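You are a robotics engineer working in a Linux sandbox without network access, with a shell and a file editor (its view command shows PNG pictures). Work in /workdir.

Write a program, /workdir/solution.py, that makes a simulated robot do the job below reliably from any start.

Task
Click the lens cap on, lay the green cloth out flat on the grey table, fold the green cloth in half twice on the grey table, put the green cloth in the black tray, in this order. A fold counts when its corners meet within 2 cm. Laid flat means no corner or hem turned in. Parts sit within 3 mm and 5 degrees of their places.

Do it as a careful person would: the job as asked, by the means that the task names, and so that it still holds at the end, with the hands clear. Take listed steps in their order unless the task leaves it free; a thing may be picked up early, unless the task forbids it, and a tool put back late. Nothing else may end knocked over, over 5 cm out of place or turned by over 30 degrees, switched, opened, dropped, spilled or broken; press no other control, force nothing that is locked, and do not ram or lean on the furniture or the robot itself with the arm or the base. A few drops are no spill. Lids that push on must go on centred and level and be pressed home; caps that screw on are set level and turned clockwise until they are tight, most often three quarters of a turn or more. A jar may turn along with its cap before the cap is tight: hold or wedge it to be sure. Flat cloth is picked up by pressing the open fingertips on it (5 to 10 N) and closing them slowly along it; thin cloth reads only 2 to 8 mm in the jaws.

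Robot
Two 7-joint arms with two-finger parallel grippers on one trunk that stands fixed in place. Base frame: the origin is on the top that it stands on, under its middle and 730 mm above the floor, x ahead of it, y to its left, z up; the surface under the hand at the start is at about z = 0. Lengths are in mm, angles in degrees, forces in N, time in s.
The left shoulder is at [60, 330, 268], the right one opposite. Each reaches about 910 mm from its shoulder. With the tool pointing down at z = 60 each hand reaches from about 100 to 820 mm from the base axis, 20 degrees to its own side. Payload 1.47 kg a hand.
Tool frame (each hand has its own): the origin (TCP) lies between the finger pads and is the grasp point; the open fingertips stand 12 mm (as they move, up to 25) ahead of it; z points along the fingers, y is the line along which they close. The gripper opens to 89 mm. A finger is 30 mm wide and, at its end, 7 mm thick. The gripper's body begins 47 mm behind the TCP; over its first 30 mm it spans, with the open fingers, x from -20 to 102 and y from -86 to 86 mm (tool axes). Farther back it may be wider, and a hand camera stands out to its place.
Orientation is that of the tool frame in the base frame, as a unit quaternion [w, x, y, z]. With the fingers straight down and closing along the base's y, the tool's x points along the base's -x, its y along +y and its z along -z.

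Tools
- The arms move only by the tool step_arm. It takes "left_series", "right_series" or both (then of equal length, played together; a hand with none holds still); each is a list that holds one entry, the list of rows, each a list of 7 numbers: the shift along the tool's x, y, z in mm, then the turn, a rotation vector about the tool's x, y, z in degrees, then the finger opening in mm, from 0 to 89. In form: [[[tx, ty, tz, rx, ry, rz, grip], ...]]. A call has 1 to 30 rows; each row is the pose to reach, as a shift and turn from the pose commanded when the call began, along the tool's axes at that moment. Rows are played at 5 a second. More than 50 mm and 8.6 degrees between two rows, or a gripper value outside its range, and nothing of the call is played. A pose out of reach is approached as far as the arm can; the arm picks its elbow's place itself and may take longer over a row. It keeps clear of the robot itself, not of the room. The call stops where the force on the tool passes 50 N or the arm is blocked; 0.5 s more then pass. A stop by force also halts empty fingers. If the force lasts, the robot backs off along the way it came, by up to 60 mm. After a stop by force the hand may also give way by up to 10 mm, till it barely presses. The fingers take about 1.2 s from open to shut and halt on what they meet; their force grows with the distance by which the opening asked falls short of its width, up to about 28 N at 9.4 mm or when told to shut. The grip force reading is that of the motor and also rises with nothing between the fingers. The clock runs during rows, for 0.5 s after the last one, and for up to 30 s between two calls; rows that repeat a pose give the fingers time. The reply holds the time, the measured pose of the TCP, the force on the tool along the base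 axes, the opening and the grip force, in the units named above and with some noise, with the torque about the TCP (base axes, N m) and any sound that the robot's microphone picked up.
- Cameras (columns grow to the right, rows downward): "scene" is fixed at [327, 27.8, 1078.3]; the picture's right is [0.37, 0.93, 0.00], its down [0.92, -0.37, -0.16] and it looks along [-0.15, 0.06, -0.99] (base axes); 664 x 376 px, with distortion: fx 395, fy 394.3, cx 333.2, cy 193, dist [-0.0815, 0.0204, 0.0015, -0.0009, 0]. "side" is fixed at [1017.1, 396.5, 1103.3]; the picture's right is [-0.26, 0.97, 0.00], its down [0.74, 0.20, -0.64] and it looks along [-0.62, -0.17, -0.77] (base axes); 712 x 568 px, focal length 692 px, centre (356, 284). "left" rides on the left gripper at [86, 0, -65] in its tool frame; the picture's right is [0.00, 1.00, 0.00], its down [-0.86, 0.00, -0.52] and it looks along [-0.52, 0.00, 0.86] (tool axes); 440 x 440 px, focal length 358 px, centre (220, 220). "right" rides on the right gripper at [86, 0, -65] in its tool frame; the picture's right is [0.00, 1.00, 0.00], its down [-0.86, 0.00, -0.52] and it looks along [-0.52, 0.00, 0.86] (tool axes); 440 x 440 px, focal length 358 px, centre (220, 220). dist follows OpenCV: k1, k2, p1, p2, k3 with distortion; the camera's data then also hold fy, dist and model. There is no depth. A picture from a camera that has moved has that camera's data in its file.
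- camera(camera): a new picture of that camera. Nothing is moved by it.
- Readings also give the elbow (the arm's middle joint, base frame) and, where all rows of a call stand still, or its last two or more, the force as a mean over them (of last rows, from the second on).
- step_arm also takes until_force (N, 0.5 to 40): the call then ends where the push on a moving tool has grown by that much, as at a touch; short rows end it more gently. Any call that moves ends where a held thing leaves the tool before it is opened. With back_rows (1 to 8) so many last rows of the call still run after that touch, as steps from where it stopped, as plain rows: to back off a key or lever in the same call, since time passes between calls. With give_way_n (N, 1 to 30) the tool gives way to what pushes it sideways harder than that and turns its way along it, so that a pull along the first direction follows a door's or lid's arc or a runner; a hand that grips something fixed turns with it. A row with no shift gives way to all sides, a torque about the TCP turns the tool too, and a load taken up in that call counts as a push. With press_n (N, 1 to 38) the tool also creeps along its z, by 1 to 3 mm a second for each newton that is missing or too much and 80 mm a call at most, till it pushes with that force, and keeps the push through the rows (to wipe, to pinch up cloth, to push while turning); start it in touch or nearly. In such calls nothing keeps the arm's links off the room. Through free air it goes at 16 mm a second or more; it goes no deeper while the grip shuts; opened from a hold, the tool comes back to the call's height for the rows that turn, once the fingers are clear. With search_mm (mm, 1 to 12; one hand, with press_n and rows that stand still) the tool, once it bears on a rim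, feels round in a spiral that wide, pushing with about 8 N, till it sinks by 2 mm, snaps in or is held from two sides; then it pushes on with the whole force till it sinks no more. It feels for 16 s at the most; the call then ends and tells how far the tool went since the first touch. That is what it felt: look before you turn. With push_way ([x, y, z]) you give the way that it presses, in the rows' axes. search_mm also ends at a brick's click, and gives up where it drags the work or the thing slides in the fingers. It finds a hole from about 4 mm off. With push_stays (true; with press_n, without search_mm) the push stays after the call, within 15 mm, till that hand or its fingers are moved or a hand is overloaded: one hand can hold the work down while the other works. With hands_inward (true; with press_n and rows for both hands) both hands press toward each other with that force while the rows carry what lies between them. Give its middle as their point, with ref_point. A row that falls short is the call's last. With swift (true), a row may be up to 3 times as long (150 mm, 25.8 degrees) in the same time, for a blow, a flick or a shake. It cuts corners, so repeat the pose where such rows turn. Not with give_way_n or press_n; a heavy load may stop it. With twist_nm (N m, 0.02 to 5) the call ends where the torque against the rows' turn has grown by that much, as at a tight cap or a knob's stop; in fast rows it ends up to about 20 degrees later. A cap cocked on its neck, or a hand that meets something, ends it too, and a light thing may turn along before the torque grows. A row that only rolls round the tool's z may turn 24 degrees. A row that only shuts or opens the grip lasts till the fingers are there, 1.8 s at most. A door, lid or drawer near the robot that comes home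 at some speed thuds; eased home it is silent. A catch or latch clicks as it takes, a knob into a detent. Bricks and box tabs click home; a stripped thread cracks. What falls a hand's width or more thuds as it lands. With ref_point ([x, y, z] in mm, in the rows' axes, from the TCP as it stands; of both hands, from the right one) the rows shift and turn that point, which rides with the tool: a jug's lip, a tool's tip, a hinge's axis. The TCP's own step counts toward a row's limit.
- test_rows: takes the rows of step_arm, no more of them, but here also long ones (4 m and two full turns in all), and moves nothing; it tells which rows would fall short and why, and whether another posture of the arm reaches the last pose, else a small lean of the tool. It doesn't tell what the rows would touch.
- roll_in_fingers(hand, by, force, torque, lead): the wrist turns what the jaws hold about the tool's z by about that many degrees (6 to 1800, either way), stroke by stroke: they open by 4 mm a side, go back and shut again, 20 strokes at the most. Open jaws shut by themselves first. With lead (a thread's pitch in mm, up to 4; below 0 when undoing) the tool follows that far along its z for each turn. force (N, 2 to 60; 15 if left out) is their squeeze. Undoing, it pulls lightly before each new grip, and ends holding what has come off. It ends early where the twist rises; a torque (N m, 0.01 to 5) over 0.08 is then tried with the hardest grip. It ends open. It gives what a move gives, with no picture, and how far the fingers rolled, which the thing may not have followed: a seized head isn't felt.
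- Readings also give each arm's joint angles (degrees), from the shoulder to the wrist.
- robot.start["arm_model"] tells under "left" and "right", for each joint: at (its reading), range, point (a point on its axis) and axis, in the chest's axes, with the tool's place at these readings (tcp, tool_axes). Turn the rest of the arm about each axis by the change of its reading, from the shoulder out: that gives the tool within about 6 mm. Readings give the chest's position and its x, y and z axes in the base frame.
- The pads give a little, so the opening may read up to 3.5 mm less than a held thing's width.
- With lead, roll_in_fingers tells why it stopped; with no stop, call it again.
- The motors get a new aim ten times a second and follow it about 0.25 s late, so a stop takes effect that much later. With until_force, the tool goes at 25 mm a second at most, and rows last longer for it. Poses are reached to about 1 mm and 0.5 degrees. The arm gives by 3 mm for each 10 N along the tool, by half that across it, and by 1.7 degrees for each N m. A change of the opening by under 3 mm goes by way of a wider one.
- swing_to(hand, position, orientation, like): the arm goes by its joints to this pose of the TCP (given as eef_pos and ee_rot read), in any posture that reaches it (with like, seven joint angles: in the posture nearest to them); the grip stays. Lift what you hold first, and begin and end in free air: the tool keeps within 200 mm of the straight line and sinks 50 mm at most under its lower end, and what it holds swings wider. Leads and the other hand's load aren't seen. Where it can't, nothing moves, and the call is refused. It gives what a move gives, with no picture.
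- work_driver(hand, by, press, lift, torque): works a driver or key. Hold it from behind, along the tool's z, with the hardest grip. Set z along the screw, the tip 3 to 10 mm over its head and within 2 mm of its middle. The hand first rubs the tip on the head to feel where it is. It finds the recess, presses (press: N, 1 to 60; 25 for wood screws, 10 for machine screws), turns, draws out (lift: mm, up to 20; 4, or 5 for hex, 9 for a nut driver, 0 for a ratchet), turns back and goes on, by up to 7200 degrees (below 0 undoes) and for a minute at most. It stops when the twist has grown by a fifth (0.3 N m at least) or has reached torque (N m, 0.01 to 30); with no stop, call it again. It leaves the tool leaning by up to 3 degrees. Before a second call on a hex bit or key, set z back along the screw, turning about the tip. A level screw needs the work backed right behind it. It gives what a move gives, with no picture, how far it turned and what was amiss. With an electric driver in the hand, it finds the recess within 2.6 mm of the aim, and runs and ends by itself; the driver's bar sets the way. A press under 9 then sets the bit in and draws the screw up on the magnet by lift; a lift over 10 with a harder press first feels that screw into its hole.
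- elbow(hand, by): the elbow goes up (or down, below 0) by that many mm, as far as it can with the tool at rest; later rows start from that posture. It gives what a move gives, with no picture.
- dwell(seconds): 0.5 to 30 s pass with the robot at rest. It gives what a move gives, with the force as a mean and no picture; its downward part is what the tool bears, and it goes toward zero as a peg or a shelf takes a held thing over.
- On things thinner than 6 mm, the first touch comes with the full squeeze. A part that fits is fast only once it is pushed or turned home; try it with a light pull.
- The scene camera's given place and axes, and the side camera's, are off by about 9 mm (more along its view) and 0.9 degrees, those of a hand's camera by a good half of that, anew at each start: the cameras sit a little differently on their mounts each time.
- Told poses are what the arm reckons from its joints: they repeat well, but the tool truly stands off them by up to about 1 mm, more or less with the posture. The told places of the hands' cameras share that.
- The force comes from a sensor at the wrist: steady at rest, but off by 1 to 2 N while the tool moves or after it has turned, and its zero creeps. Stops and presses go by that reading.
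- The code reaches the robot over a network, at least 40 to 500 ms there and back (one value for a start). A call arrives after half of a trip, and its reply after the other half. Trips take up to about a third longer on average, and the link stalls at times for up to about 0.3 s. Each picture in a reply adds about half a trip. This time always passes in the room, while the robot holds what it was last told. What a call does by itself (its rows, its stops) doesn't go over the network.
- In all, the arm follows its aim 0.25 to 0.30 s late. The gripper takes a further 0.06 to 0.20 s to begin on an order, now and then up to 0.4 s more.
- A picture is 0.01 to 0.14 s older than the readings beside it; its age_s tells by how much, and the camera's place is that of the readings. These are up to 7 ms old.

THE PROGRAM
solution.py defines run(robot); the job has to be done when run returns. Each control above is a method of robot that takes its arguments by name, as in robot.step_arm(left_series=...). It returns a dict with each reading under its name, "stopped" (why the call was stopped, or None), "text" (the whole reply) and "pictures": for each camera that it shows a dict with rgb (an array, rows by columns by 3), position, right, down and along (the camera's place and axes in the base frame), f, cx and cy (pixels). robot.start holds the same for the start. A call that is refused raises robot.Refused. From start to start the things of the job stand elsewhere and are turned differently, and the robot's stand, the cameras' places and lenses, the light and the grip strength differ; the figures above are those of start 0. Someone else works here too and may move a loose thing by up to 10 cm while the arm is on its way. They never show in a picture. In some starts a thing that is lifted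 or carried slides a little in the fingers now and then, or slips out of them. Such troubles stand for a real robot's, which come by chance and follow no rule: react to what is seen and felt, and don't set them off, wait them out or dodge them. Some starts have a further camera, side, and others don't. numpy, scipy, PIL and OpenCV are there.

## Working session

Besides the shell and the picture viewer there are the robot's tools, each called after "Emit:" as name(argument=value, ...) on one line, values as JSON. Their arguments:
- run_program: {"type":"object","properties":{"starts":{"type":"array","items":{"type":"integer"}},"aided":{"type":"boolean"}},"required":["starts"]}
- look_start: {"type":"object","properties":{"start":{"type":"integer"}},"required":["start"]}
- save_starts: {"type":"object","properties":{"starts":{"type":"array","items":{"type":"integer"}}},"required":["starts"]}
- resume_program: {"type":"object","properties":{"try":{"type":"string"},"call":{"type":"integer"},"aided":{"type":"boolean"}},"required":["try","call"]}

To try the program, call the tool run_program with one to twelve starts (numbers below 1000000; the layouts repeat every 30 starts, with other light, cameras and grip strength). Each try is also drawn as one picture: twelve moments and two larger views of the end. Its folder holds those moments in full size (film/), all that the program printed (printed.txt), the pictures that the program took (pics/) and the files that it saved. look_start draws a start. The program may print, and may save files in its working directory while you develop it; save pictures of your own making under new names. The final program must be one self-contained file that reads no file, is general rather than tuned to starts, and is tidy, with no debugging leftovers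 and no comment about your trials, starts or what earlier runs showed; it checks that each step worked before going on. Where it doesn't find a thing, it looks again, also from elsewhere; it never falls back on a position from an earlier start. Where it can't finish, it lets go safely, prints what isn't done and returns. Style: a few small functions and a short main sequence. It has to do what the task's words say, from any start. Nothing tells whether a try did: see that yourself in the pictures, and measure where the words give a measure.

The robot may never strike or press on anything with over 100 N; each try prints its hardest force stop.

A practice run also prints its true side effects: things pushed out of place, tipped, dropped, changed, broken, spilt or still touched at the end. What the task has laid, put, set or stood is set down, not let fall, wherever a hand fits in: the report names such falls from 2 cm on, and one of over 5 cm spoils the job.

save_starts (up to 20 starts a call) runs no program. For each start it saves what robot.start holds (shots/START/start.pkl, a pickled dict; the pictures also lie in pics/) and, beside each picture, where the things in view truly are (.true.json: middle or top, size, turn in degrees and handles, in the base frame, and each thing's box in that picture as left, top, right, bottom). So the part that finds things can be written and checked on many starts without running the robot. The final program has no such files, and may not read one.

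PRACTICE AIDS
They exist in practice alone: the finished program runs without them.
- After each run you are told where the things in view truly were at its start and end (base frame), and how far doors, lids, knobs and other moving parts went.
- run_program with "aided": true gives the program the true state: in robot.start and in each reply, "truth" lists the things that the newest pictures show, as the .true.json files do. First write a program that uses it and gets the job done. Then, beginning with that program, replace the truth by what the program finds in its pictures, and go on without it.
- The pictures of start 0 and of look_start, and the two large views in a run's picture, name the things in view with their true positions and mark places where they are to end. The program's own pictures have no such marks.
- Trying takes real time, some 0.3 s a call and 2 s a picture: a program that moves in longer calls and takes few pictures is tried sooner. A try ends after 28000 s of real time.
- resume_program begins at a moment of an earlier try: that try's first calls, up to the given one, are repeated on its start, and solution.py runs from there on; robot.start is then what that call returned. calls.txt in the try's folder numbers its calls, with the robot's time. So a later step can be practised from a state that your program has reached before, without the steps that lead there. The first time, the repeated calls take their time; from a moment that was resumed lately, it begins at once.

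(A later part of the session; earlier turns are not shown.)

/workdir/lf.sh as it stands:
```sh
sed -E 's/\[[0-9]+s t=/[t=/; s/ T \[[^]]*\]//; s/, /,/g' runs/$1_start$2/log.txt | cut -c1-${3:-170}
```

View /workdir/v/a.png

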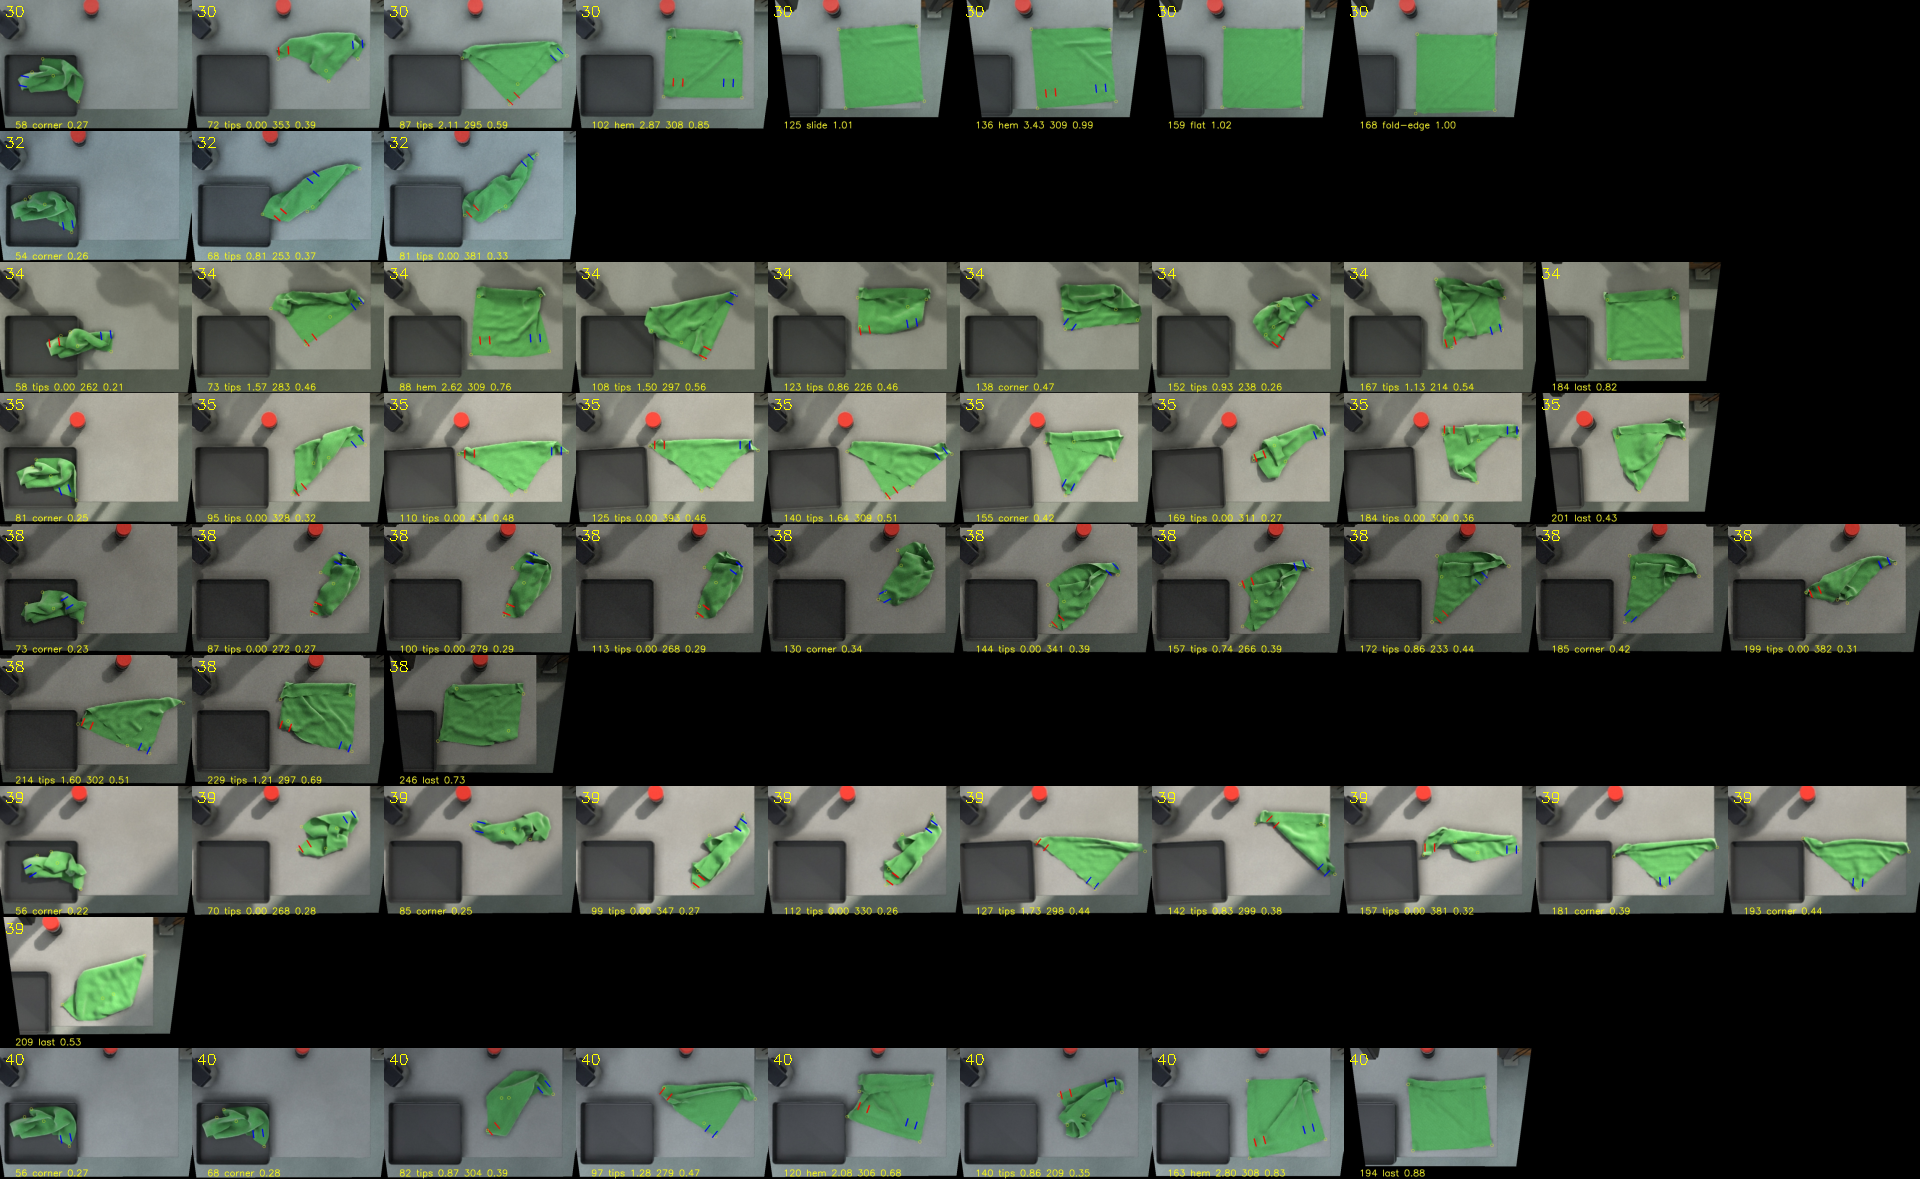

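```bash
cd /workdir; bash lf.sh 026 32 200 | sed -n '/CLOTH 68/,$p'; echo; bash lf.sh 026 38 200 | sed -n '/CLOTH 87/,/CLOTH 157/p'
```

```text
CLOTH 68 t=118 tips 0.81 253 sp 0.37 | ([[226,-226,33],[404,-215,1],[612,-45,14],[426,-197,1]],0.37,43.0) 
69 [t=122.8] left [425.8,-79.6,134.9] F [0.2,-0.1,-0.2] gap 32.0 0.0 q [16,-24,0,156,0,48,20] E [242,252,557] 
69 [t=122.8] right [295.6,-229.9,133.8] F [-0.6,0.5,-0.1] gap 32.0 0.1 q [19,12,33,121,-9,50,54] E [-84,-296,545] 
70 [t=124.4] left [426.8,-80.8,36.5] F [0.6,-0.3,-0.2] gap 32.0 0.1 q [16,-5,0,161,0,24,19] E [288,169,565] 
70 [t=124.4] right [295.6,-228.9,36.0] F [-0.4,0.3,-0.2] gap 32.0 0.0 q [23,24,28,124,-19,36,60] E [-31,-314,516] 
71 [t=126.1] left [427.9,-82.7,26.6] F [-0.8,1.5,9.1] gap 32.0 0.2 q [16,-3,0,161,0,21,19] E [294,157,563] {'press_n': 7}
71 [t=126.1] right [296.9,-228.3,26.7] F [-2.2,0.9,8.1] gap 32.3 0.8 q [24,26,27,124,-20,35,61] E [-25,-315,512] {'press_n': 7}
72 [t=128.0] left [419.5,-91.9,26.6] F [-0.1,2.3,9.4] gap 4.4 2.8 q [16,-2,2,160,1,21,21] E [294,154,563] {'press_n': 7}
72 [t=128.0] right [305.8,-219.4,26.5] F [-1.5,-1.1,7.0] gap 0.7 28.0 q [25,27,26,121,-20,36,62] E [-18,-313,508] {'press_n': 7}
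73 [t=129.7] left [418.3,-91.4,26.8] F [0.6,-0.3,2.1] gap 1.7 27.7 q [16,-2,2,161,1,21,21] E [293,155,563] {'press_n': 3}
73 [t=129.7] right [305.7,-219.0,26.6] F [-1.0,-0.4,3.7] gap 0.7 28.3 q [25,27,26,121,-20,36,62] E [-18,-312,508] {'press_n': 3}
74 [t=130.8] left [418.1,-90.7,55.3] F [0.4,-0.1,-0.5] gap 1.7 27.9 q [16,-9,2,160,1,28,21] E [277,184,566] 
74 [t=130.8] right [304.8,-219.4,55.2] F [-0.4,0.3,-0.1] gap 0.3 28.1 q [24,23,28,121,-17,40,60] E [-35,-310,519] 
# Trying again: the cloth is not in the fingers
75 [t=132.4] left [418.2,-90.8,55.2] F [0.3,-0.0,-0.5] gap 35.7 0.2 q [16,-9,2,160,1,28,21] E [277,184,566] 
75 [t=132.4] right [304.6,-219.3,54.8] F [-0.4,0.4,-0.1] gap 35.7 0.1 q [24,23,28,121,-17,40,60] E [-35,-310,519] 
76 [t=133.5] left [418.0,-90.9,130.5] F [0.3,-0.1,-0.4] gap 35.7 0.1 q [16,-22,2,156,1,46,21] E [245,245,559] 
76 [t=133.5] right [303.8,-219.2,129.8] F [-0.5,0.2,0.0] gap 35.7 0.0 q [21,14,32,119,-10,50,55] E [-74,-297,541] 
77 [t=134.4] left [418.9,-90.2,149.7] F [0.4,0.1,-0.6] gap 35.7 0.0 q [16,-25,2,154,1,50,21] E [239,255,556] 
77 [t=134.4] right [303.6,-219.4,150.2] F [-0.6,0.4,-0.1] gap 35.7 0.1 q [21,12,32,117,-8,53,53] E [-83,-294,545] 
78 [t=136.4] right [42.1,-508.8,300.1] F [-0.4,0.6,-0.2] gap 35.7 0.1 q [0,-29,0,133,0,77,0] E [-260,-207,549] {'hand': 'right'}
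79 [t=138.6] left [328.9,-115.0,570.6] F [0.4,-0.1,-0.6] gap 35.7 0.0 q [32,-31,0,92,4,100,-12] E [253,293,547] {'hand': 'left'}
80 [t=140.3] left [329.5,-115.7,570.4] F [0.4,-0.1,-0.6] gap 88.4 0.1 q [32,-30,0,92,4,100,-12] E [253,291,547] 
81 cam left
# tray [ 124.  -230.3   -1. ] 0.53
CLOTH 81 t=140 tips 0.00 381 sp 0.33 | ([[267,-231,33],[404,-214,1],[554,12,7],[429,-194,1]],0.34,35.0) 
82 [t=145.4] left [514.9,-13.6,134.0] F [0.4,0.1,-0.5] gap 32.3 0.0 q [11,-23,-16,156,-8,47,-1] E [249,256,557] 
82 [t=145.4] right [296.1,-213.7,135.0] F [-0.7,0.3,-0.1] gap 32.3 0.1 q [19,13,34,120,-9,50,61] E [-82,-296,545] 
83 [t=146.9] left [515.2,-15.1,36.5] F [0.2,-0.2,-0.6] gap 32.3 0.1 q [13,-5,-18,160,-3,24,-5] E [303,178,564] 
83 [t=146.9] right [297.8,-214.1,36.6] F [-0.4,0.0,0.3] gap 32.3 0.1 q [24,25,28,123,-20,36,68] E [-28,-311,515] 
84 [t=148.6] left [516.8,-15.7,27.0] F [-0.7,0.6,8.6] gap 32.6 1.6 q [13,-2,-18,160,-2,22,-6] E [310,167,563] {'press_n': 7}
84 [t=148.6] right [299.0,-214.7,26.7] F [-2.1,0.1,7.8] gap 32.3 1.2 q [25,26,27,123,-21,35,69] E [-22,-312,510] {'press_n': 7}
85 [t=150.6] left [507.5,-24.5,26.7] F [0.8,1.6,7.2] gap 0.0 22.9 q [14,-2,-17,161,-2,21,-3] E [308,165,563] {'press_n': 7}
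85 [t=150.6] right [308.4,-206.3,26.7] F [-1.8,-0.9,7.6] gap 2.0 25.6 q [26,28,27,120,-21,36,70] E [-15,-310,506] {'press_n': 7}
86 [t=151.7] left [506.3,-24.5,27.2] F [1.1,-0.0,2.3] gap 0.0 23.0 q [14,-3,-17,161,-2,21,-3] E [308,166,563] {'press_n': 3}
86 [t=151.7] right [307.6,-205.9,27.2] F [-0.1,-0.1,2.4] gap 2.0 27.8 q [26,28,27,120,-21,36,70] E [-15,-310,506] {'press_n': 3}
87 [t=152.8] left [505.4,-23.8,56.0] F [0.3,-0.0,-0.5] gap 0.0 22.7 q [13,-10,-16,160,-5,29,-1] E [288,198,565] 
87 [t=152.8] right [306.2,-206.1,55.3] F [-0.5,0.4,-0.2] gap 2.0 27.7 q [25,24,29,120,-18,40,68] E [-32,-308,518] 
# Trying again: the cloth is not in the fingers
88 [t=154.4] left [505.2,-23.7,55.7] F [0.5,0.1,-0.4] gap 36.0 0.0 q [13,-10,-16,160,-5,29,-1] E [289,197,565] 
88 [t=154.4] right [306.5,-206.0,55.5] F [-0.4,0.3,0.0] gap 36.0 0.0 q [25,24,29,120,-18,40,68] E [-32,-308,518] 
89 [t=155.6] left [505.2,-23.8,129.9] F [0.2,-0.1,-0.4] gap 36.0 0.1 q [12,-23,-14,156,-8,46,2] E [250,254,558] 
89 [t=155.6] right [306.1,-205.7,129.6] F [-0.5,0.2,-0.1] gap 36.0 0.1 q [22,15,33,118,-11,50,63] E [-71,-295,540] 
90 [t=156.6] left [505.7,-24.4,150.0] F [0.4,-0.0,-0.6] gap 36.0 0.1 q [11,-25,-13,154,-8,50,2] E [242,263,555] 
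90 [t=156.6] right [306.2,-205.0,150.4] F [-0.4,0.1,0.1] gap 36.0 0.0 q [22,13,33,116,-9,53,62] E [-79,-293,543] 
91 [t=158.8] right [42.1,-509.3,300.3] F [-0.4,0.3,-0.1] gap 36.0 0.0 q [0,-29,0,132,0,77,0] E [-260,-206,549] {'hand': 'right'}
92 [t=161.0] left [329.0,-115.0,570.3] F [0.6,-0.0,-0.6] gap 36.0 0.0 q [34,-31,-1,92,3,100,-11] E [257,293,547] {'hand': 'left'}
93 [t=162.8] left [329.4,-115.3,570.0] F [0.4,-0.1,-0.7] gap 88.7 0.1 q [34,-31,-1,92,3,100,-11] E [257,293,547] 
94 cam left
# tray [ 104.  -210.3   89. ] 0.53
95 [t=168.7] right [217.2,-241.5,63.5] F [1.8,-2.1,1.6] gap 29.9 0.0 q [38,6,11,141,-2,33,-83] E [-110,-275,554] 
96 [t=170.5] right [218.5,-243.4,35.4] F [-0.1,-0.1,0.1] gap 29.9 0.2 q [38,10,11,142,-4,28,-82] E [-87,-278,547] {'until_force': 8}
97 [t=172.0] right [218.6,-243.3,35.4] F [0.0,0.0,0.1] gap 0.0 21.6 q [38,11,11,141,-4,29,-82] E [-86,-278,547] 
# Trying again: the fingers missed the tray's wall
98 [t=173.8] left [329.4,-115.3,569.9] F [0.4,-0.1,-0.7] gap 35.7 0.1 q [34,-31,-1,92,3,100,-11] E [257,293,547] 
98 [t=173.8] right [218.6,-243.3,35.4] F [-0.1,0.1,0.1] gap 36.0 0.1 q [38,11,11,141,-4,29,-82] E [-86,-278,547] 
99 [t=175.1] right [218.6,-243.5,130.1] F [0.2,-0.1,0.0] gap 36.0 0.1 q [37,-3,12,138,1,45,-85] E [-155,-269,563] 
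100 [t=176.0] right [218.1,-242.5,150.2] F [0.1,-0.0,0.1] gap 36.0 0.0 q [37,-5,12,136,2,49,-86] E [-166,-268,565] 
101 [t=178.6] right [41.9,-509.5,300.4] F [-2.2,1.9,-1.4] gap 36.0 0.0 q [0,-29,0,132,0,77,0] E [-260,-206,549] {'hand': 'right'}
102 [t=180.3] left [329.4,-115.3,569.9] F [0.6,-0.0,-0.4] gap 88.7 0.1 q [34,-31,-1,92,3,100,-11] E [257,293,547] 
103 cam left
# tray [ 104.  -210.3   89. ] 0.53
104 [t=186.2] right [217.9,-242.9,61.7] F [-0.2,-0.1,-0.2] gap 30.3 0.1 q [38,6,12,141,-2,33,-82] E [-107,-276,554] 
105 [t=188.0] right [218.4,-242.9,35.6] F [0.0,0.1,0.1] gap 30.3 0.1 q [38,10,11,141,-4,29,-81] E [-86,-279,547] {'until_force': 8}
106 [t=189.5] right [218.4,-242.9,35.7] F [0.3,-0.0,-0.1] gap 0.0 20.4 q [38,10,11,141,-4,29,-81] E [-86,-279,547] 
# Trying again: the fingers missed the tray's wall
107 [t=191.2] left [329.4,-115.3,569.8] F [0.6,-0.0,-0.5] gap 35.7 0.1 q [34,-31,-1,92,3,100,-11] E [257,293,547] 
107 [t=191.2] right [218.4,-242.9,35.6] F [0.3,-0.0,0.1] gap 36.0 0.1 q [38,10,11,141,-4,29,-81] E [-86,-279,547] 
108 [t=192.6] right [218.1,-243.2,130.4] F [0.3,-0.0,0.0] gap 36.0 0.1 q [37,-3,13,138,1,45,-85] E [-155,-269,563] 
109 [t=193.5] right [218.6,-243.5,149.0] F [0.3,-0.1,0.0] gap 36.0 0.0 q [37,-5,13,136,2,49,-85] E [-165,-268,564] 
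110 [t=196.1] right [42.4,-508.9,299.8] F [-1.7,2.1,-1.2] gap 36.0 0.0 q [0,-29,0,132,0,77,0] E [-260,-207,549] {'hand': 'right'}
111 [t=197.8] left [329.3,-116.2,570.2] F [0.4,-0.0,-0.4] gap 88.7 0.1 q [34,-30,-1,92,3,100,-11] E [257,292,547] 
112 cam left
# tray [ 104.  -210.3   89. ] 0.52
113 [t=203.7] right [219.4,-242.5,63.6] F [0.1,0.4,-0.1] gap 30.9 0.1 q [38,6,12,141,-2,33,-83] E [-108,-275,554] 
114 [t=205.6] right [218.4,-243.3,35.2] F [0.0,0.0,0.0] gap 30.9 0.1 q [38,10,11,141,-4,28,-81] E [-86,-278,547] {'until_force': 8}
115 [t=207.1] right [218.4,-243.3,35.4] F [-0.1,-0.1,0.2] gap 0.0 22.9 q [38,10,11,141,-4,28,-81] E [-86,-278,547] 
# Gave up,as the fingers missed the tray's wall. Not done: spread the cloth,fold it and put it in the tray; slide the tray back.
116 [t=208.4] right [218.4,-243.4,170.5] F [-0.1,-0.1,0.1] gap 0.0 22.8 q [37,-7,12,135,2,52,-86] E [-176,-267,565] 

CLOTH 87 t=127 tips 0.00 272 sp 0.27 | ([[429,-250,7],[444,-209,1],[465,-82,1],[516,-126,1]],0.28,55.0) 
88 [t=131.8] left [543.5,-32.1,133.9] F [-0.0,-0.3,0.0] gap 32.4 0.0 q [8,-16,-14,150,-5,46,17] E [267,224,564] 
88 [t=131.8] right [446.6,-225.0,133.7] F [-0.1,0.1,0.2] gap 32.0 0.1 q [33,40,24,78,-17,64,40] E [35,-302,460] 
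89 [t=133.2] left [541.9,-30.5,36.7] F [-0.1,0.0,0.1] gap 32.4 0.0 q [9,0,-15,155,0,25,14] E [317,155,561] 
89 [t=133.2] right [446.0,-224.9,36.3] F [-0.1,0.1,0.5] gap 32.0 0.1 q [34,48,21,82,-19,54,42] E [59,-305,427] 
90 [t=134.8] left [542.8,-30.9,27.0] F [-0.2,0.4,5.8] gap 32.4 0.5 q [9,2,-14,155,1,23,13] E [323,146,559] {'press_n': 7}
90 [t=134.8] right [446.9,-224.0,26.9] F [0.0,0.6,5.5] gap 32.0 0.8 q [34,49,21,82,-20,52,42] E [61,-305,424] {'press_n': 7}
91 [t=136.6] left [538.0,-42.1,27.4] F [0.6,1.1,6.3] gap 4.3 8.3 q [10,3,-13,154,1,23,15] E [324,143,558] {'press_n': 7}
91 [t=136.6] right [453.1,-213.0,26.9] F [-1.1,0.1,6.6] gap 0.0 18.9 q [36,50,21,80,-20,54,42] E [66,-299,417] {'press_n': 7}
92 [t=137.6] left [537.1,-42.4,27.3] F [0.7,-0.0,2.9] gap 4.3 8.9 q [10,3,-13,154,1,23,15] E [323,144,558] {'press_n': 3}
92 [t=137.6] right [452.9,-212.9,27.1] F [0.4,0.3,4.1] gap 0.0 19.3 q [36,50,21,79,-20,54,42] E [66,-299,417] {'press_n': 3}
93 [t=138.5] left [536.3,-41.3,55.8] F [0.1,0.1,-0.2] gap 4.3 8.0 q [10,-3,-14,154,-2,29,17] E [306,169,563] 
93 [t=138.5] right [451.3,-213.3,54.6] F [0.1,0.3,0.2] gap 0.0 18.9 q [35,48,21,79,-19,57,42] E [58,-298,429] 
# Trying again: the cloth is not in the fingers
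94 [t=139.9] left [535.5,-41.4,56.1] F [-0.1,-0.2,-0.1] gap 36.4 0.1 q [10,-3,-14,154,-2,29,17] E [306,170,563] 
94 [t=139.9] right [451.3,-213.1,54.4] F [0.1,0.3,0.1] gap 36.0 0.0 q [35,48,21,79,-19,57,42] E [58,-298,429] 
95 [t=141.0] left [536.1,-41.8,129.8] F [-0.0,-0.1,0.1] gap 36.4 0.0 q [9,-15,-12,150,-5,45,20] E [269,220,564] 
95 [t=141.0] right [450.6,-213.3,130.5] F [0.8,0.4,0.4] gap 36.0 0.0 q [35,42,23,76,-16,65,40] E [41,-296,454] 
96 [t=141.8] left [536.1,-41.4,150.8] F [0.0,0.0,0.2] gap 36.4 0.2 q [9,-18,-12,148,-5,49,20] E [261,230,563] 
96 [t=141.8] right [450.4,-213.0,148.7] F [-0.2,0.1,0.2] gap 36.0 0.0 q [35,41,23,74,-16,68,40] E [37,-295,458] 
97 [t=143.9] right [41.6,-509.3,300.2] F [0.8,0.3,0.3] gap 36.0 0.1 q [0,-29,0,132,0,77,0] E [-260,-207,549] {'hand': 'right'}
98 [t=145.8] left [329.6,-113.5,570.5] F [-0.0,-0.1,-0.1] gap 36.4 0.0 q [33,-31,0,92,4,100,-12] E [254,293,547] {'hand': 'left'}
99 [t=147.3] left [329.9,-113.6,570.1] F [0.1,-0.1,0.1] gap 88.9 0.0 q [33,-31,-1,92,4,100,-12] E [254,293,547] 
100 cam left
# tray [ 126.7 -228.1    0. ] 0.54
CLOTH 100 t=147 tips 0.00 279 sp 0.29 | ([[429,-255,7],[443,-214,1],[462,-65,1],[508,-124,1]],0.29,53.0) 
101 [t=151.5] left [537.2,-28.2,134.1] F [0.3,-0.1,0.4] gap 32.4 0.1 q [6,-17,-12,151,-4,46,19] E [262,226,563] 
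101 [t=151.5] right [447.5,-233.1,134.3] F [0.1,-0.1,0.7] gap 32.0 0.1 q [33,41,23,77,-16,66,38] E [37,-304,458] 
102 [t=152.9] left [539.1,-29.1,36.8] F [0.1,-0.0,0.0] gap 32.4 0.0 q [7,0,-12,155,-1,25,16] E [316,158,561] 
102 [t=152.9] right [446.3,-232.9,37.2] F [0.5,0.2,0.6] gap 32.0 0.1 q [34,48,21,83,-19,53,39] E [57,-308,430] 
103 [t=154.5] left [539.9,-29.6,26.7] F [-0.7,0.4,8.1] gap 32.8 0.4 q [7,2,-12,155,0,23,15] E [322,148,559] {'press_n': 7}
103 [t=154.5] right [447.8,-231.9,26.9] F [-1.1,0.4,5.8] gap 32.0 1.0 q [34,49,20,82,-19,52,39] E [60,-308,425] {'press_n': 7}
104 [t=156.2] left [535.1,-40.9,27.2] F [0.6,1.6,7.2] gap 6.5 2.6 q [8,3,-11,154,0,23,17] E [323,146,558] {'press_n': 7}
104 [t=156.2] right [453.7,-219.1,26.8] F [-0.2,0.8,7.4] gap 0.0 21.1 q [35,50,20,80,-20,53,40] E [64,-301,419] {'press_n': 7}
105 [t=157.7] left [534.6,-41.4,27.4] F [0.1,0.1,2.9] gap 3.2 27.6 q [8,3,-11,154,1,23,16] E [323,145,558] {'press_n': 3}
105 [t=157.7] right [453.0,-220.1,27.0] F [0.8,0.7,4.1] gap 0.0 21.3 q [35,50,20,80,-20,53,40] E [64,-301,420] {'press_n': 3}
106 [t=158.9] left [533.3,-40.3,56.3] F [0.3,-0.1,-0.1] gap 3.2 28.1 q [8,-4,-11,154,-2,30,18] E [304,170,564] 
106 [t=158.9] right [451.3,-220.8,53.7] F [-0.1,0.1,0.1] gap 0.0 21.0 q [35,47,21,80,-18,56,39] E [57,-301,431] 
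# Trying again: the cloth is not in the fingers
107 [t=160.2] left [533.4,-40.2,56.2] F [0.2,-0.2,0.2] gap 36.4 0.1 q [8,-4,-11,154,-2,30,18] E [304,170,564] 
107 [t=160.2] right [451.3,-220.3,54.1] F [0.1,0.1,0.2] gap 36.0 0.1 q [35,47,21,80,-18,56,40] E [57,-300,431] 
108 [t=161.3] left [533.4,-40.4,130.3] F [0.2,0.1,0.2] gap 36.4 0.0 q [7,-16,-10,150,-4,45,20] E [266,219,564] 
108 [t=161.3] right [452.1,-221.0,130.4] F [0.2,0.4,0.5] gap 36.0 0.1 q [35,42,22,77,-16,64,38] E [40,-297,455] 
109 [t=162.3] left [533.2,-40.7,149.6] F [0.1,-0.0,0.1] gap 36.4 0.1 q [7,-18,-10,149,-4,49,20] E [258,228,563] 
109 [t=162.3] right [452.0,-220.2,149.8] F [0.3,0.1,0.4] gap 36.0 0.1 q [35,40,22,75,-16,67,38] E [36,-296,459] 
110 [t=165.1] right [43.4,-509.4,300.0] F [0.1,0.4,0.1] gap 36.0 0.0 q [0,-29,0,132,0,77,0] E [-258,-209,550] {'hand': 'right'}
111 [t=167.0] left [330.1,-113.3,570.2] F [0.2,-0.1,0.1] gap 36.4 0.1 q [32,-31,0,92,4,100,-12] E [252,293,547] {'hand': 'left'}
112 [t=168.6] left [330.2,-113.1,571.0] F [0.4,-0.1,0.0] gap 88.9 0.1 q [32,-31,0,92,4,100,-12] E [252,292,547] 
113 cam left
# tray [ 126.7 -228.1    0. ] 0.57
CLOTH 113 t=169 tips 0.00 268 sp 0.29 | ([[431,-258,7],[443,-216,1],[463,-62,2],[509,-122,1]],0.29,56.0) 
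114 [t=173.6] left [590.2,-67.3,133.9] F [0.1,-0.1,0.1] gap 31.7 0.1 q [10,-4,-16,138,-1,46,2] E [303,176,564] 
114 [t=173.6] right [457.6,-239.5,136.6] F [0.1,0.1,0.0] gap 32.8 0.1 q [33,42,23,74,-17,66,50] E [41,-304,452] 
115 [t=175.7] left [589.9,-66.7,36.8] F [0.2,-0.1,0.7] gap 32.0 0.6 q [9,10,-14,142,5,28,-2] E [344,118,548] 
115 [t=175.7] right [455.9,-235.5,34.6] F [0.1,0.1,0.2] gap 32.8 0.1 q [34,50,20,79,-19,55,52] E [64,-306,419] 
116 [t=177.8] left [589.5,-67.2,28.8] F [0.4,-0.8,2.5] gap 32.0 0.5 q [9,11,-14,142,6,27,-3] E [349,112,546] {'press_n': 7}
116 [t=177.8] right [458.0,-235.1,27.0] F [-1.1,0.5,6.7] gap 32.4 0.7 q [34,51,20,78,-19,54,51] E [66,-307,415] {'press_n': 7}
117 [t=179.7] left [583.6,-77.5,29.8] F [0.7,0.6,8.5] gap 4.7 26.8 q [10,11,-14,142,6,27,-1] E [347,110,545] {'press_n': 7}
117 [t=179.7] right [466.4,-226.3,26.8] F [-1.3,-0.7,7.8] gap 0.7 26.7 q [36,53,20,75,-19,55,52] E [71,-299,407] {'press_n': 7}
118 [t=180.7] left [582.5,-77.4,30.3] F [0.5,-0.2,3.8] gap 4.3 27.7 q [10,11,-14,142,5,27,-1] E [346,111,546] {'press_n': 3}
118 [t=180.7] right [465.9,-225.6,27.1] F [0.5,-0.5,3.9] gap 0.7 26.0 q [36,52,20,75,-19,55,52] E [71,-299,407] {'press_n': 3}
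119 [t=181.6] left [581.7,-77.4,59.1] F [0.1,-0.1,0.2] gap 4.3 28.4 q [11,6,-14,142,2,32,1] E [332,130,554] 
119 [t=181.6] right [464.3,-226.1,54.3] F [0.2,0.2,0.1] gap 0.7 26.1 q [36,50,20,75,-18,58,52] E [64,-299,419] 
120 [t=185.2] left [551.0,-190.4,374.4] F [0.1,0.1,-0.3] gap 4.3 27.6 q [18,-1,-9,94,0,87,-36] E [304,153,562] 
120 [t=185.2] right [361.7,-190.4,374.2] F [0.0,0.1,0.4] gap 0.4 25.2 q [42,20,16,68,-5,93,102] E [-44,-269,527] 
# Trying again: the cloth is not in the fingers
121 [t=186.5] right [361.7,-190.1,374.2] F [0.3,0.1,0.2] gap 35.6 0.0 q [42,20,16,68,-5,93,102] E [-44,-269,527] 
122 [t=189.3] right [42.3,-508.7,300.0] F [0.2,0.1,0.1] gap 35.6 0.1 q [0,-29,0,132,0,77,0] E [-260,-208,549] {'hand': 'right'}
123 [t=192.8] left [261.0,-307.8,464.0] F [0.1,-0.0,-0.3] gap 4.3 28.4 q [37,13,12,62,-3,106,42] E [280,75,542] 
124 [t=198.6] left [576.6,-54.2,40.0] F [0.1,-0.1,0.1] gap 4.3 27.9 q [14,7,-19,146,5,28,-16] E [334,129,553] 
125 [t=199.9] left [588.0,-45.2,39.8] F [0.4,-0.1,0.2] gap 59.0 0.1 q [13,7,-20,145,5,28,-18] E [337,128,553] 
126 [t=201.1] left [587.9,-45.1,130.4] F [0.0,0.0,0.0] gap 59.0 0.1 q [13,-7,-20,142,-3,45,-12] E [298,189,565] 
127 [t=201.8] left [587.7,-45.1,150.5] F [0.4,0.1,0.0] gap 59.0 0.1 q [12,-9,-20,140,-4,49,-11] E [291,200,565] 
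128 [t=203.6] left [330.2,-112.9,570.6] F [-0.1,0.2,0.1] gap 59.0 0.0 q [33,-31,-1,92,4,100,-12] E [255,295,546] {'hand': 'left'}
129 [t=205.0] left [330.1,-113.3,570.6] F [0.1,-0.0,0.0] gap 88.9 0.1 q [33,-31,-1,92,4,100,-12] E [255,294,547] 
130 cam left
# tray [ 126.7 -228.1    0. ] 0.58
CLOTH 130 t=205 corner sp 0.34 | ([[391,-189,8],[419,-160,1],[468,6,1],[482,-54,9]],0.34,35.0) 
131 [t=208.8] left [416.1,-177.3,133.5] F [0.1,0.4,0.1] gap 32.0 0.0 q [45,-7,-20,141,-3,46,-82] E [294,177,565] 
132 [t=210.2] left [417.3,-179.9,37.3] F [-0.1,0.0,0.0] gap 32.0 0.0 q [44,9,-19,144,6,28,-89] E [295,98,550] 
133 [t=211.8] left [417.1,-180.5,26.5] F [-0.8,1.5,9.2] gap 32.0 1.3 q [43,11,-18,144,7,26,-90] E [296,89,547] {'press_n': 7}
134 [t=215.1] left [417.2,-180.7,26.5] F [0.5,0.9,6.8] gap 2.2 28.0 q [43,10,-18,144,7,26,-90] E [296,89,547] {'press_n': 7}
135 [t=216.1] left [417.3,-180.5,26.7] F [-0.1,-0.2,3.0] gap 2.2 27.7 q [43,10,-18,144,7,26,-90] E [296,89,547] {'press_n': 3}
136 [t=217.1] left [416.7,-179.4,55.5] F [-0.1,0.1,-0.2] gap 2.2 27.1 q [44,5,-19,144,3,31,-87] E [294,116,555] 
137 [t=222.0] left [261.7,-306.4,464.9] F [0.1,0.3,-0.4] gap 2.2 27.7 q [42,12,6,62,-1,106,41] E [276,79,544] 
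138 [t=227.6] left [574.2,-52.5,39.1] F [-0.0,-0.1,0.5] gap 2.2 27.8 q [21,7,-26,146,6,28,-16] E [330,126,554] 
139 [t=228.9] left [585.2,-43.7,38.5] F [0.2,-0.1,0.1] gap 60.1 0.0 q [20,7,-27,146,7,28,-19] E [333,125,553] 
140 [t=230.3] left [585.1,-43.5,130.9] F [0.4,0.2,0.1] gap 60.1 0.1 q [19,-8,-27,142,-5,45,-10] E [300,197,565] 
141 [t=231.0] left [584.8,-43.5,149.6] F [0.2,-0.2,0.2] gap 60.1 0.0 q [19,-10,-26,141,-6,49,-9] E [294,207,565] 
142 [t=232.9] left [329.9,-113.2,571.0] F [0.4,0.1,-0.1] gap 60.1 0.1 q [35,-31,-2,92,3,100,-11] E [259,294,547] {'hand': 'left'}
143 [t=234.3] left [329.9,-113.3,570.9] F [0.1,0.1,0.0] gap 88.9 0.0 q [35,-31,-2,92,3,100,-11] E [259,294,547] 
144 cam left
# tray [ 126.7 -230.1    0. ] 0.58
CLOTH 144 t=234 tips 0.00 341 sp 0.39 | ([[580,-91,23],[366,-197,7],[312,-292,6],[303,-131,3]],0.39,47.0) 
145 [t=238.9] left [556.2,-73.1,133.4] F [0.1,-0.0,0.2] gap 31.7 0.2 q [15,-8,-17,142,-3,46,-1] E [293,192,565] 
145 [t=238.9] right [341.3,-278.0,134.5] F [0.0,0.3,0.4] gap 32.4 0.1 q [20,20,27,110,-11,53,54] E [-52,-313,528] 
146 [t=240.3] left [556.9,-73.1,36.8] F [0.2,-0.1,0.1] gap 31.7 0.1 q [15,7,-16,147,4,27,-6] E [331,126,553] 
146 [t=240.3] right [341.1,-276.3,36.6] F [0.1,0.2,0.5] gap 32.4 0.1 q [24,30,22,114,-17,40,58] E [-9,-326,498] 
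147 [t=241.8] left [557.5,-73.5,28.1] F [-0.3,0.4,7.0] gap 32.0 0.2 q [15,8,-16,147,6,25,-8] E [335,118,551] {'press_n': 7}
147 [t=241.8] right [342.2,-275.6,26.7] F [-1.0,0.4,7.9] gap 32.8 0.3 q [24,31,22,114,-18,38,59] E [-4,-327,494] {'press_n': 7}
148 [t=243.7] left [550.3,-82.2,30.0] F [1.6,1.5,9.5] gap 3.2 28.1 q [16,8,-15,147,5,25,-5] E [332,119,551] {'press_n': 7}
148 [t=243.7] right [352.1,-267.6,26.5] F [-0.3,-0.6,6.4] gap 0.0 23.3 q [26,32,22,111,-18,40,60] E [3,-324,489] {'press_n': 7}
149 [t=244.7] left [549.0,-82.3,30.6] F [1.1,0.5,4.3] gap 3.2 27.9 q [16,8,-15,147,5,25,-5] E [332,120,552] {'press_n': 3}
149 [t=244.7] right [351.4,-267.6,26.9] F [-0.0,-0.1,3.8] gap 0.0 22.8 q [26,32,22,111,-18,40,60] E [2,-323,489] {'press_n': 3}
150 [t=245.7] left [546.9,-81.2,59.0] F [-0.1,0.3,0.3] gap 3.2 28.0 q [16,2,-16,147,2,31,-3] E [319,144,559] 
150 [t=245.7] right [349.7,-267.4,55.0] F [0.1,0.1,-0.1] gap 0.0 22.8 q [25,29,23,111,-16,43,58] E [-11,-321,501] 
# Trying again: the cloth is not in the fingers
151 [t=247.0] left [547.0,-81.2,59.1] F [0.0,0.1,0.2] gap 36.0 0.1 q [16,2,-16,147,2,31,-3] E [319,144,559] 
151 [t=247.0] right [349.8,-267.4,55.1] F [0.1,0.1,0.1] gap 36.0 0.1 q [25,29,23,111,-16,43,58] E [-11,-321,501] 
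152 [t=248.0] left [546.6,-81.3,129.8] F [0.2,0.2,-0.1] gap 36.0 0.1 q [16,-8,-16,144,-3,44,1] E [292,192,565] 
152 [t=248.0] right [349.8,-267.5,129.1] F [0.1,0.1,-0.3] gap 36.0 0.0 q [23,21,25,108,-12,53,55] E [-42,-311,523] 
153 [t=248.7] left [547.2,-82.0,149.5] F [0.1,0.1,-0.3] gap 36.0 0.0 q [15,-10,-15,142,-3,48,2] E [285,201,565] 
153 [t=248.7] right [349.6,-267.7,151.1] F [0.2,0.2,0.4] gap 36.0 0.1 q [23,20,26,107,-10,56,54] E [-50,-309,528] 
154 [t=250.7] right [42.3,-509.4,299.9] F [-0.1,0.1,-0.1] gap 36.0 0.0 q [0,-29,0,132,0,77,0] E [-260,-207,549] {'hand': 'right'}
155 [t=252.5] left [330.2,-113.6,570.8] F [0.3,-0.0,-0.2] gap 36.0 0.1 q [33,-31,-1,92,3,100,-12] E [255,294,547] {'hand': 'left'}
156 [t=254.1] left [330.3,-113.2,570.5] F [0.2,0.1,0.1] gap 88.9 0.0 q [33,-31,-1,92,4,100,-12] E [256,294,547] 
157 cam left
# tray [ 126.7 -228.1    0. ] 0.55
CLOTH 157 t=254 tips 0.74 266 sp 0.39 | ([[590,-69,8],[366,-197,7],[313,-296,2],[303,-129,3]],0.39,47.0) 
```

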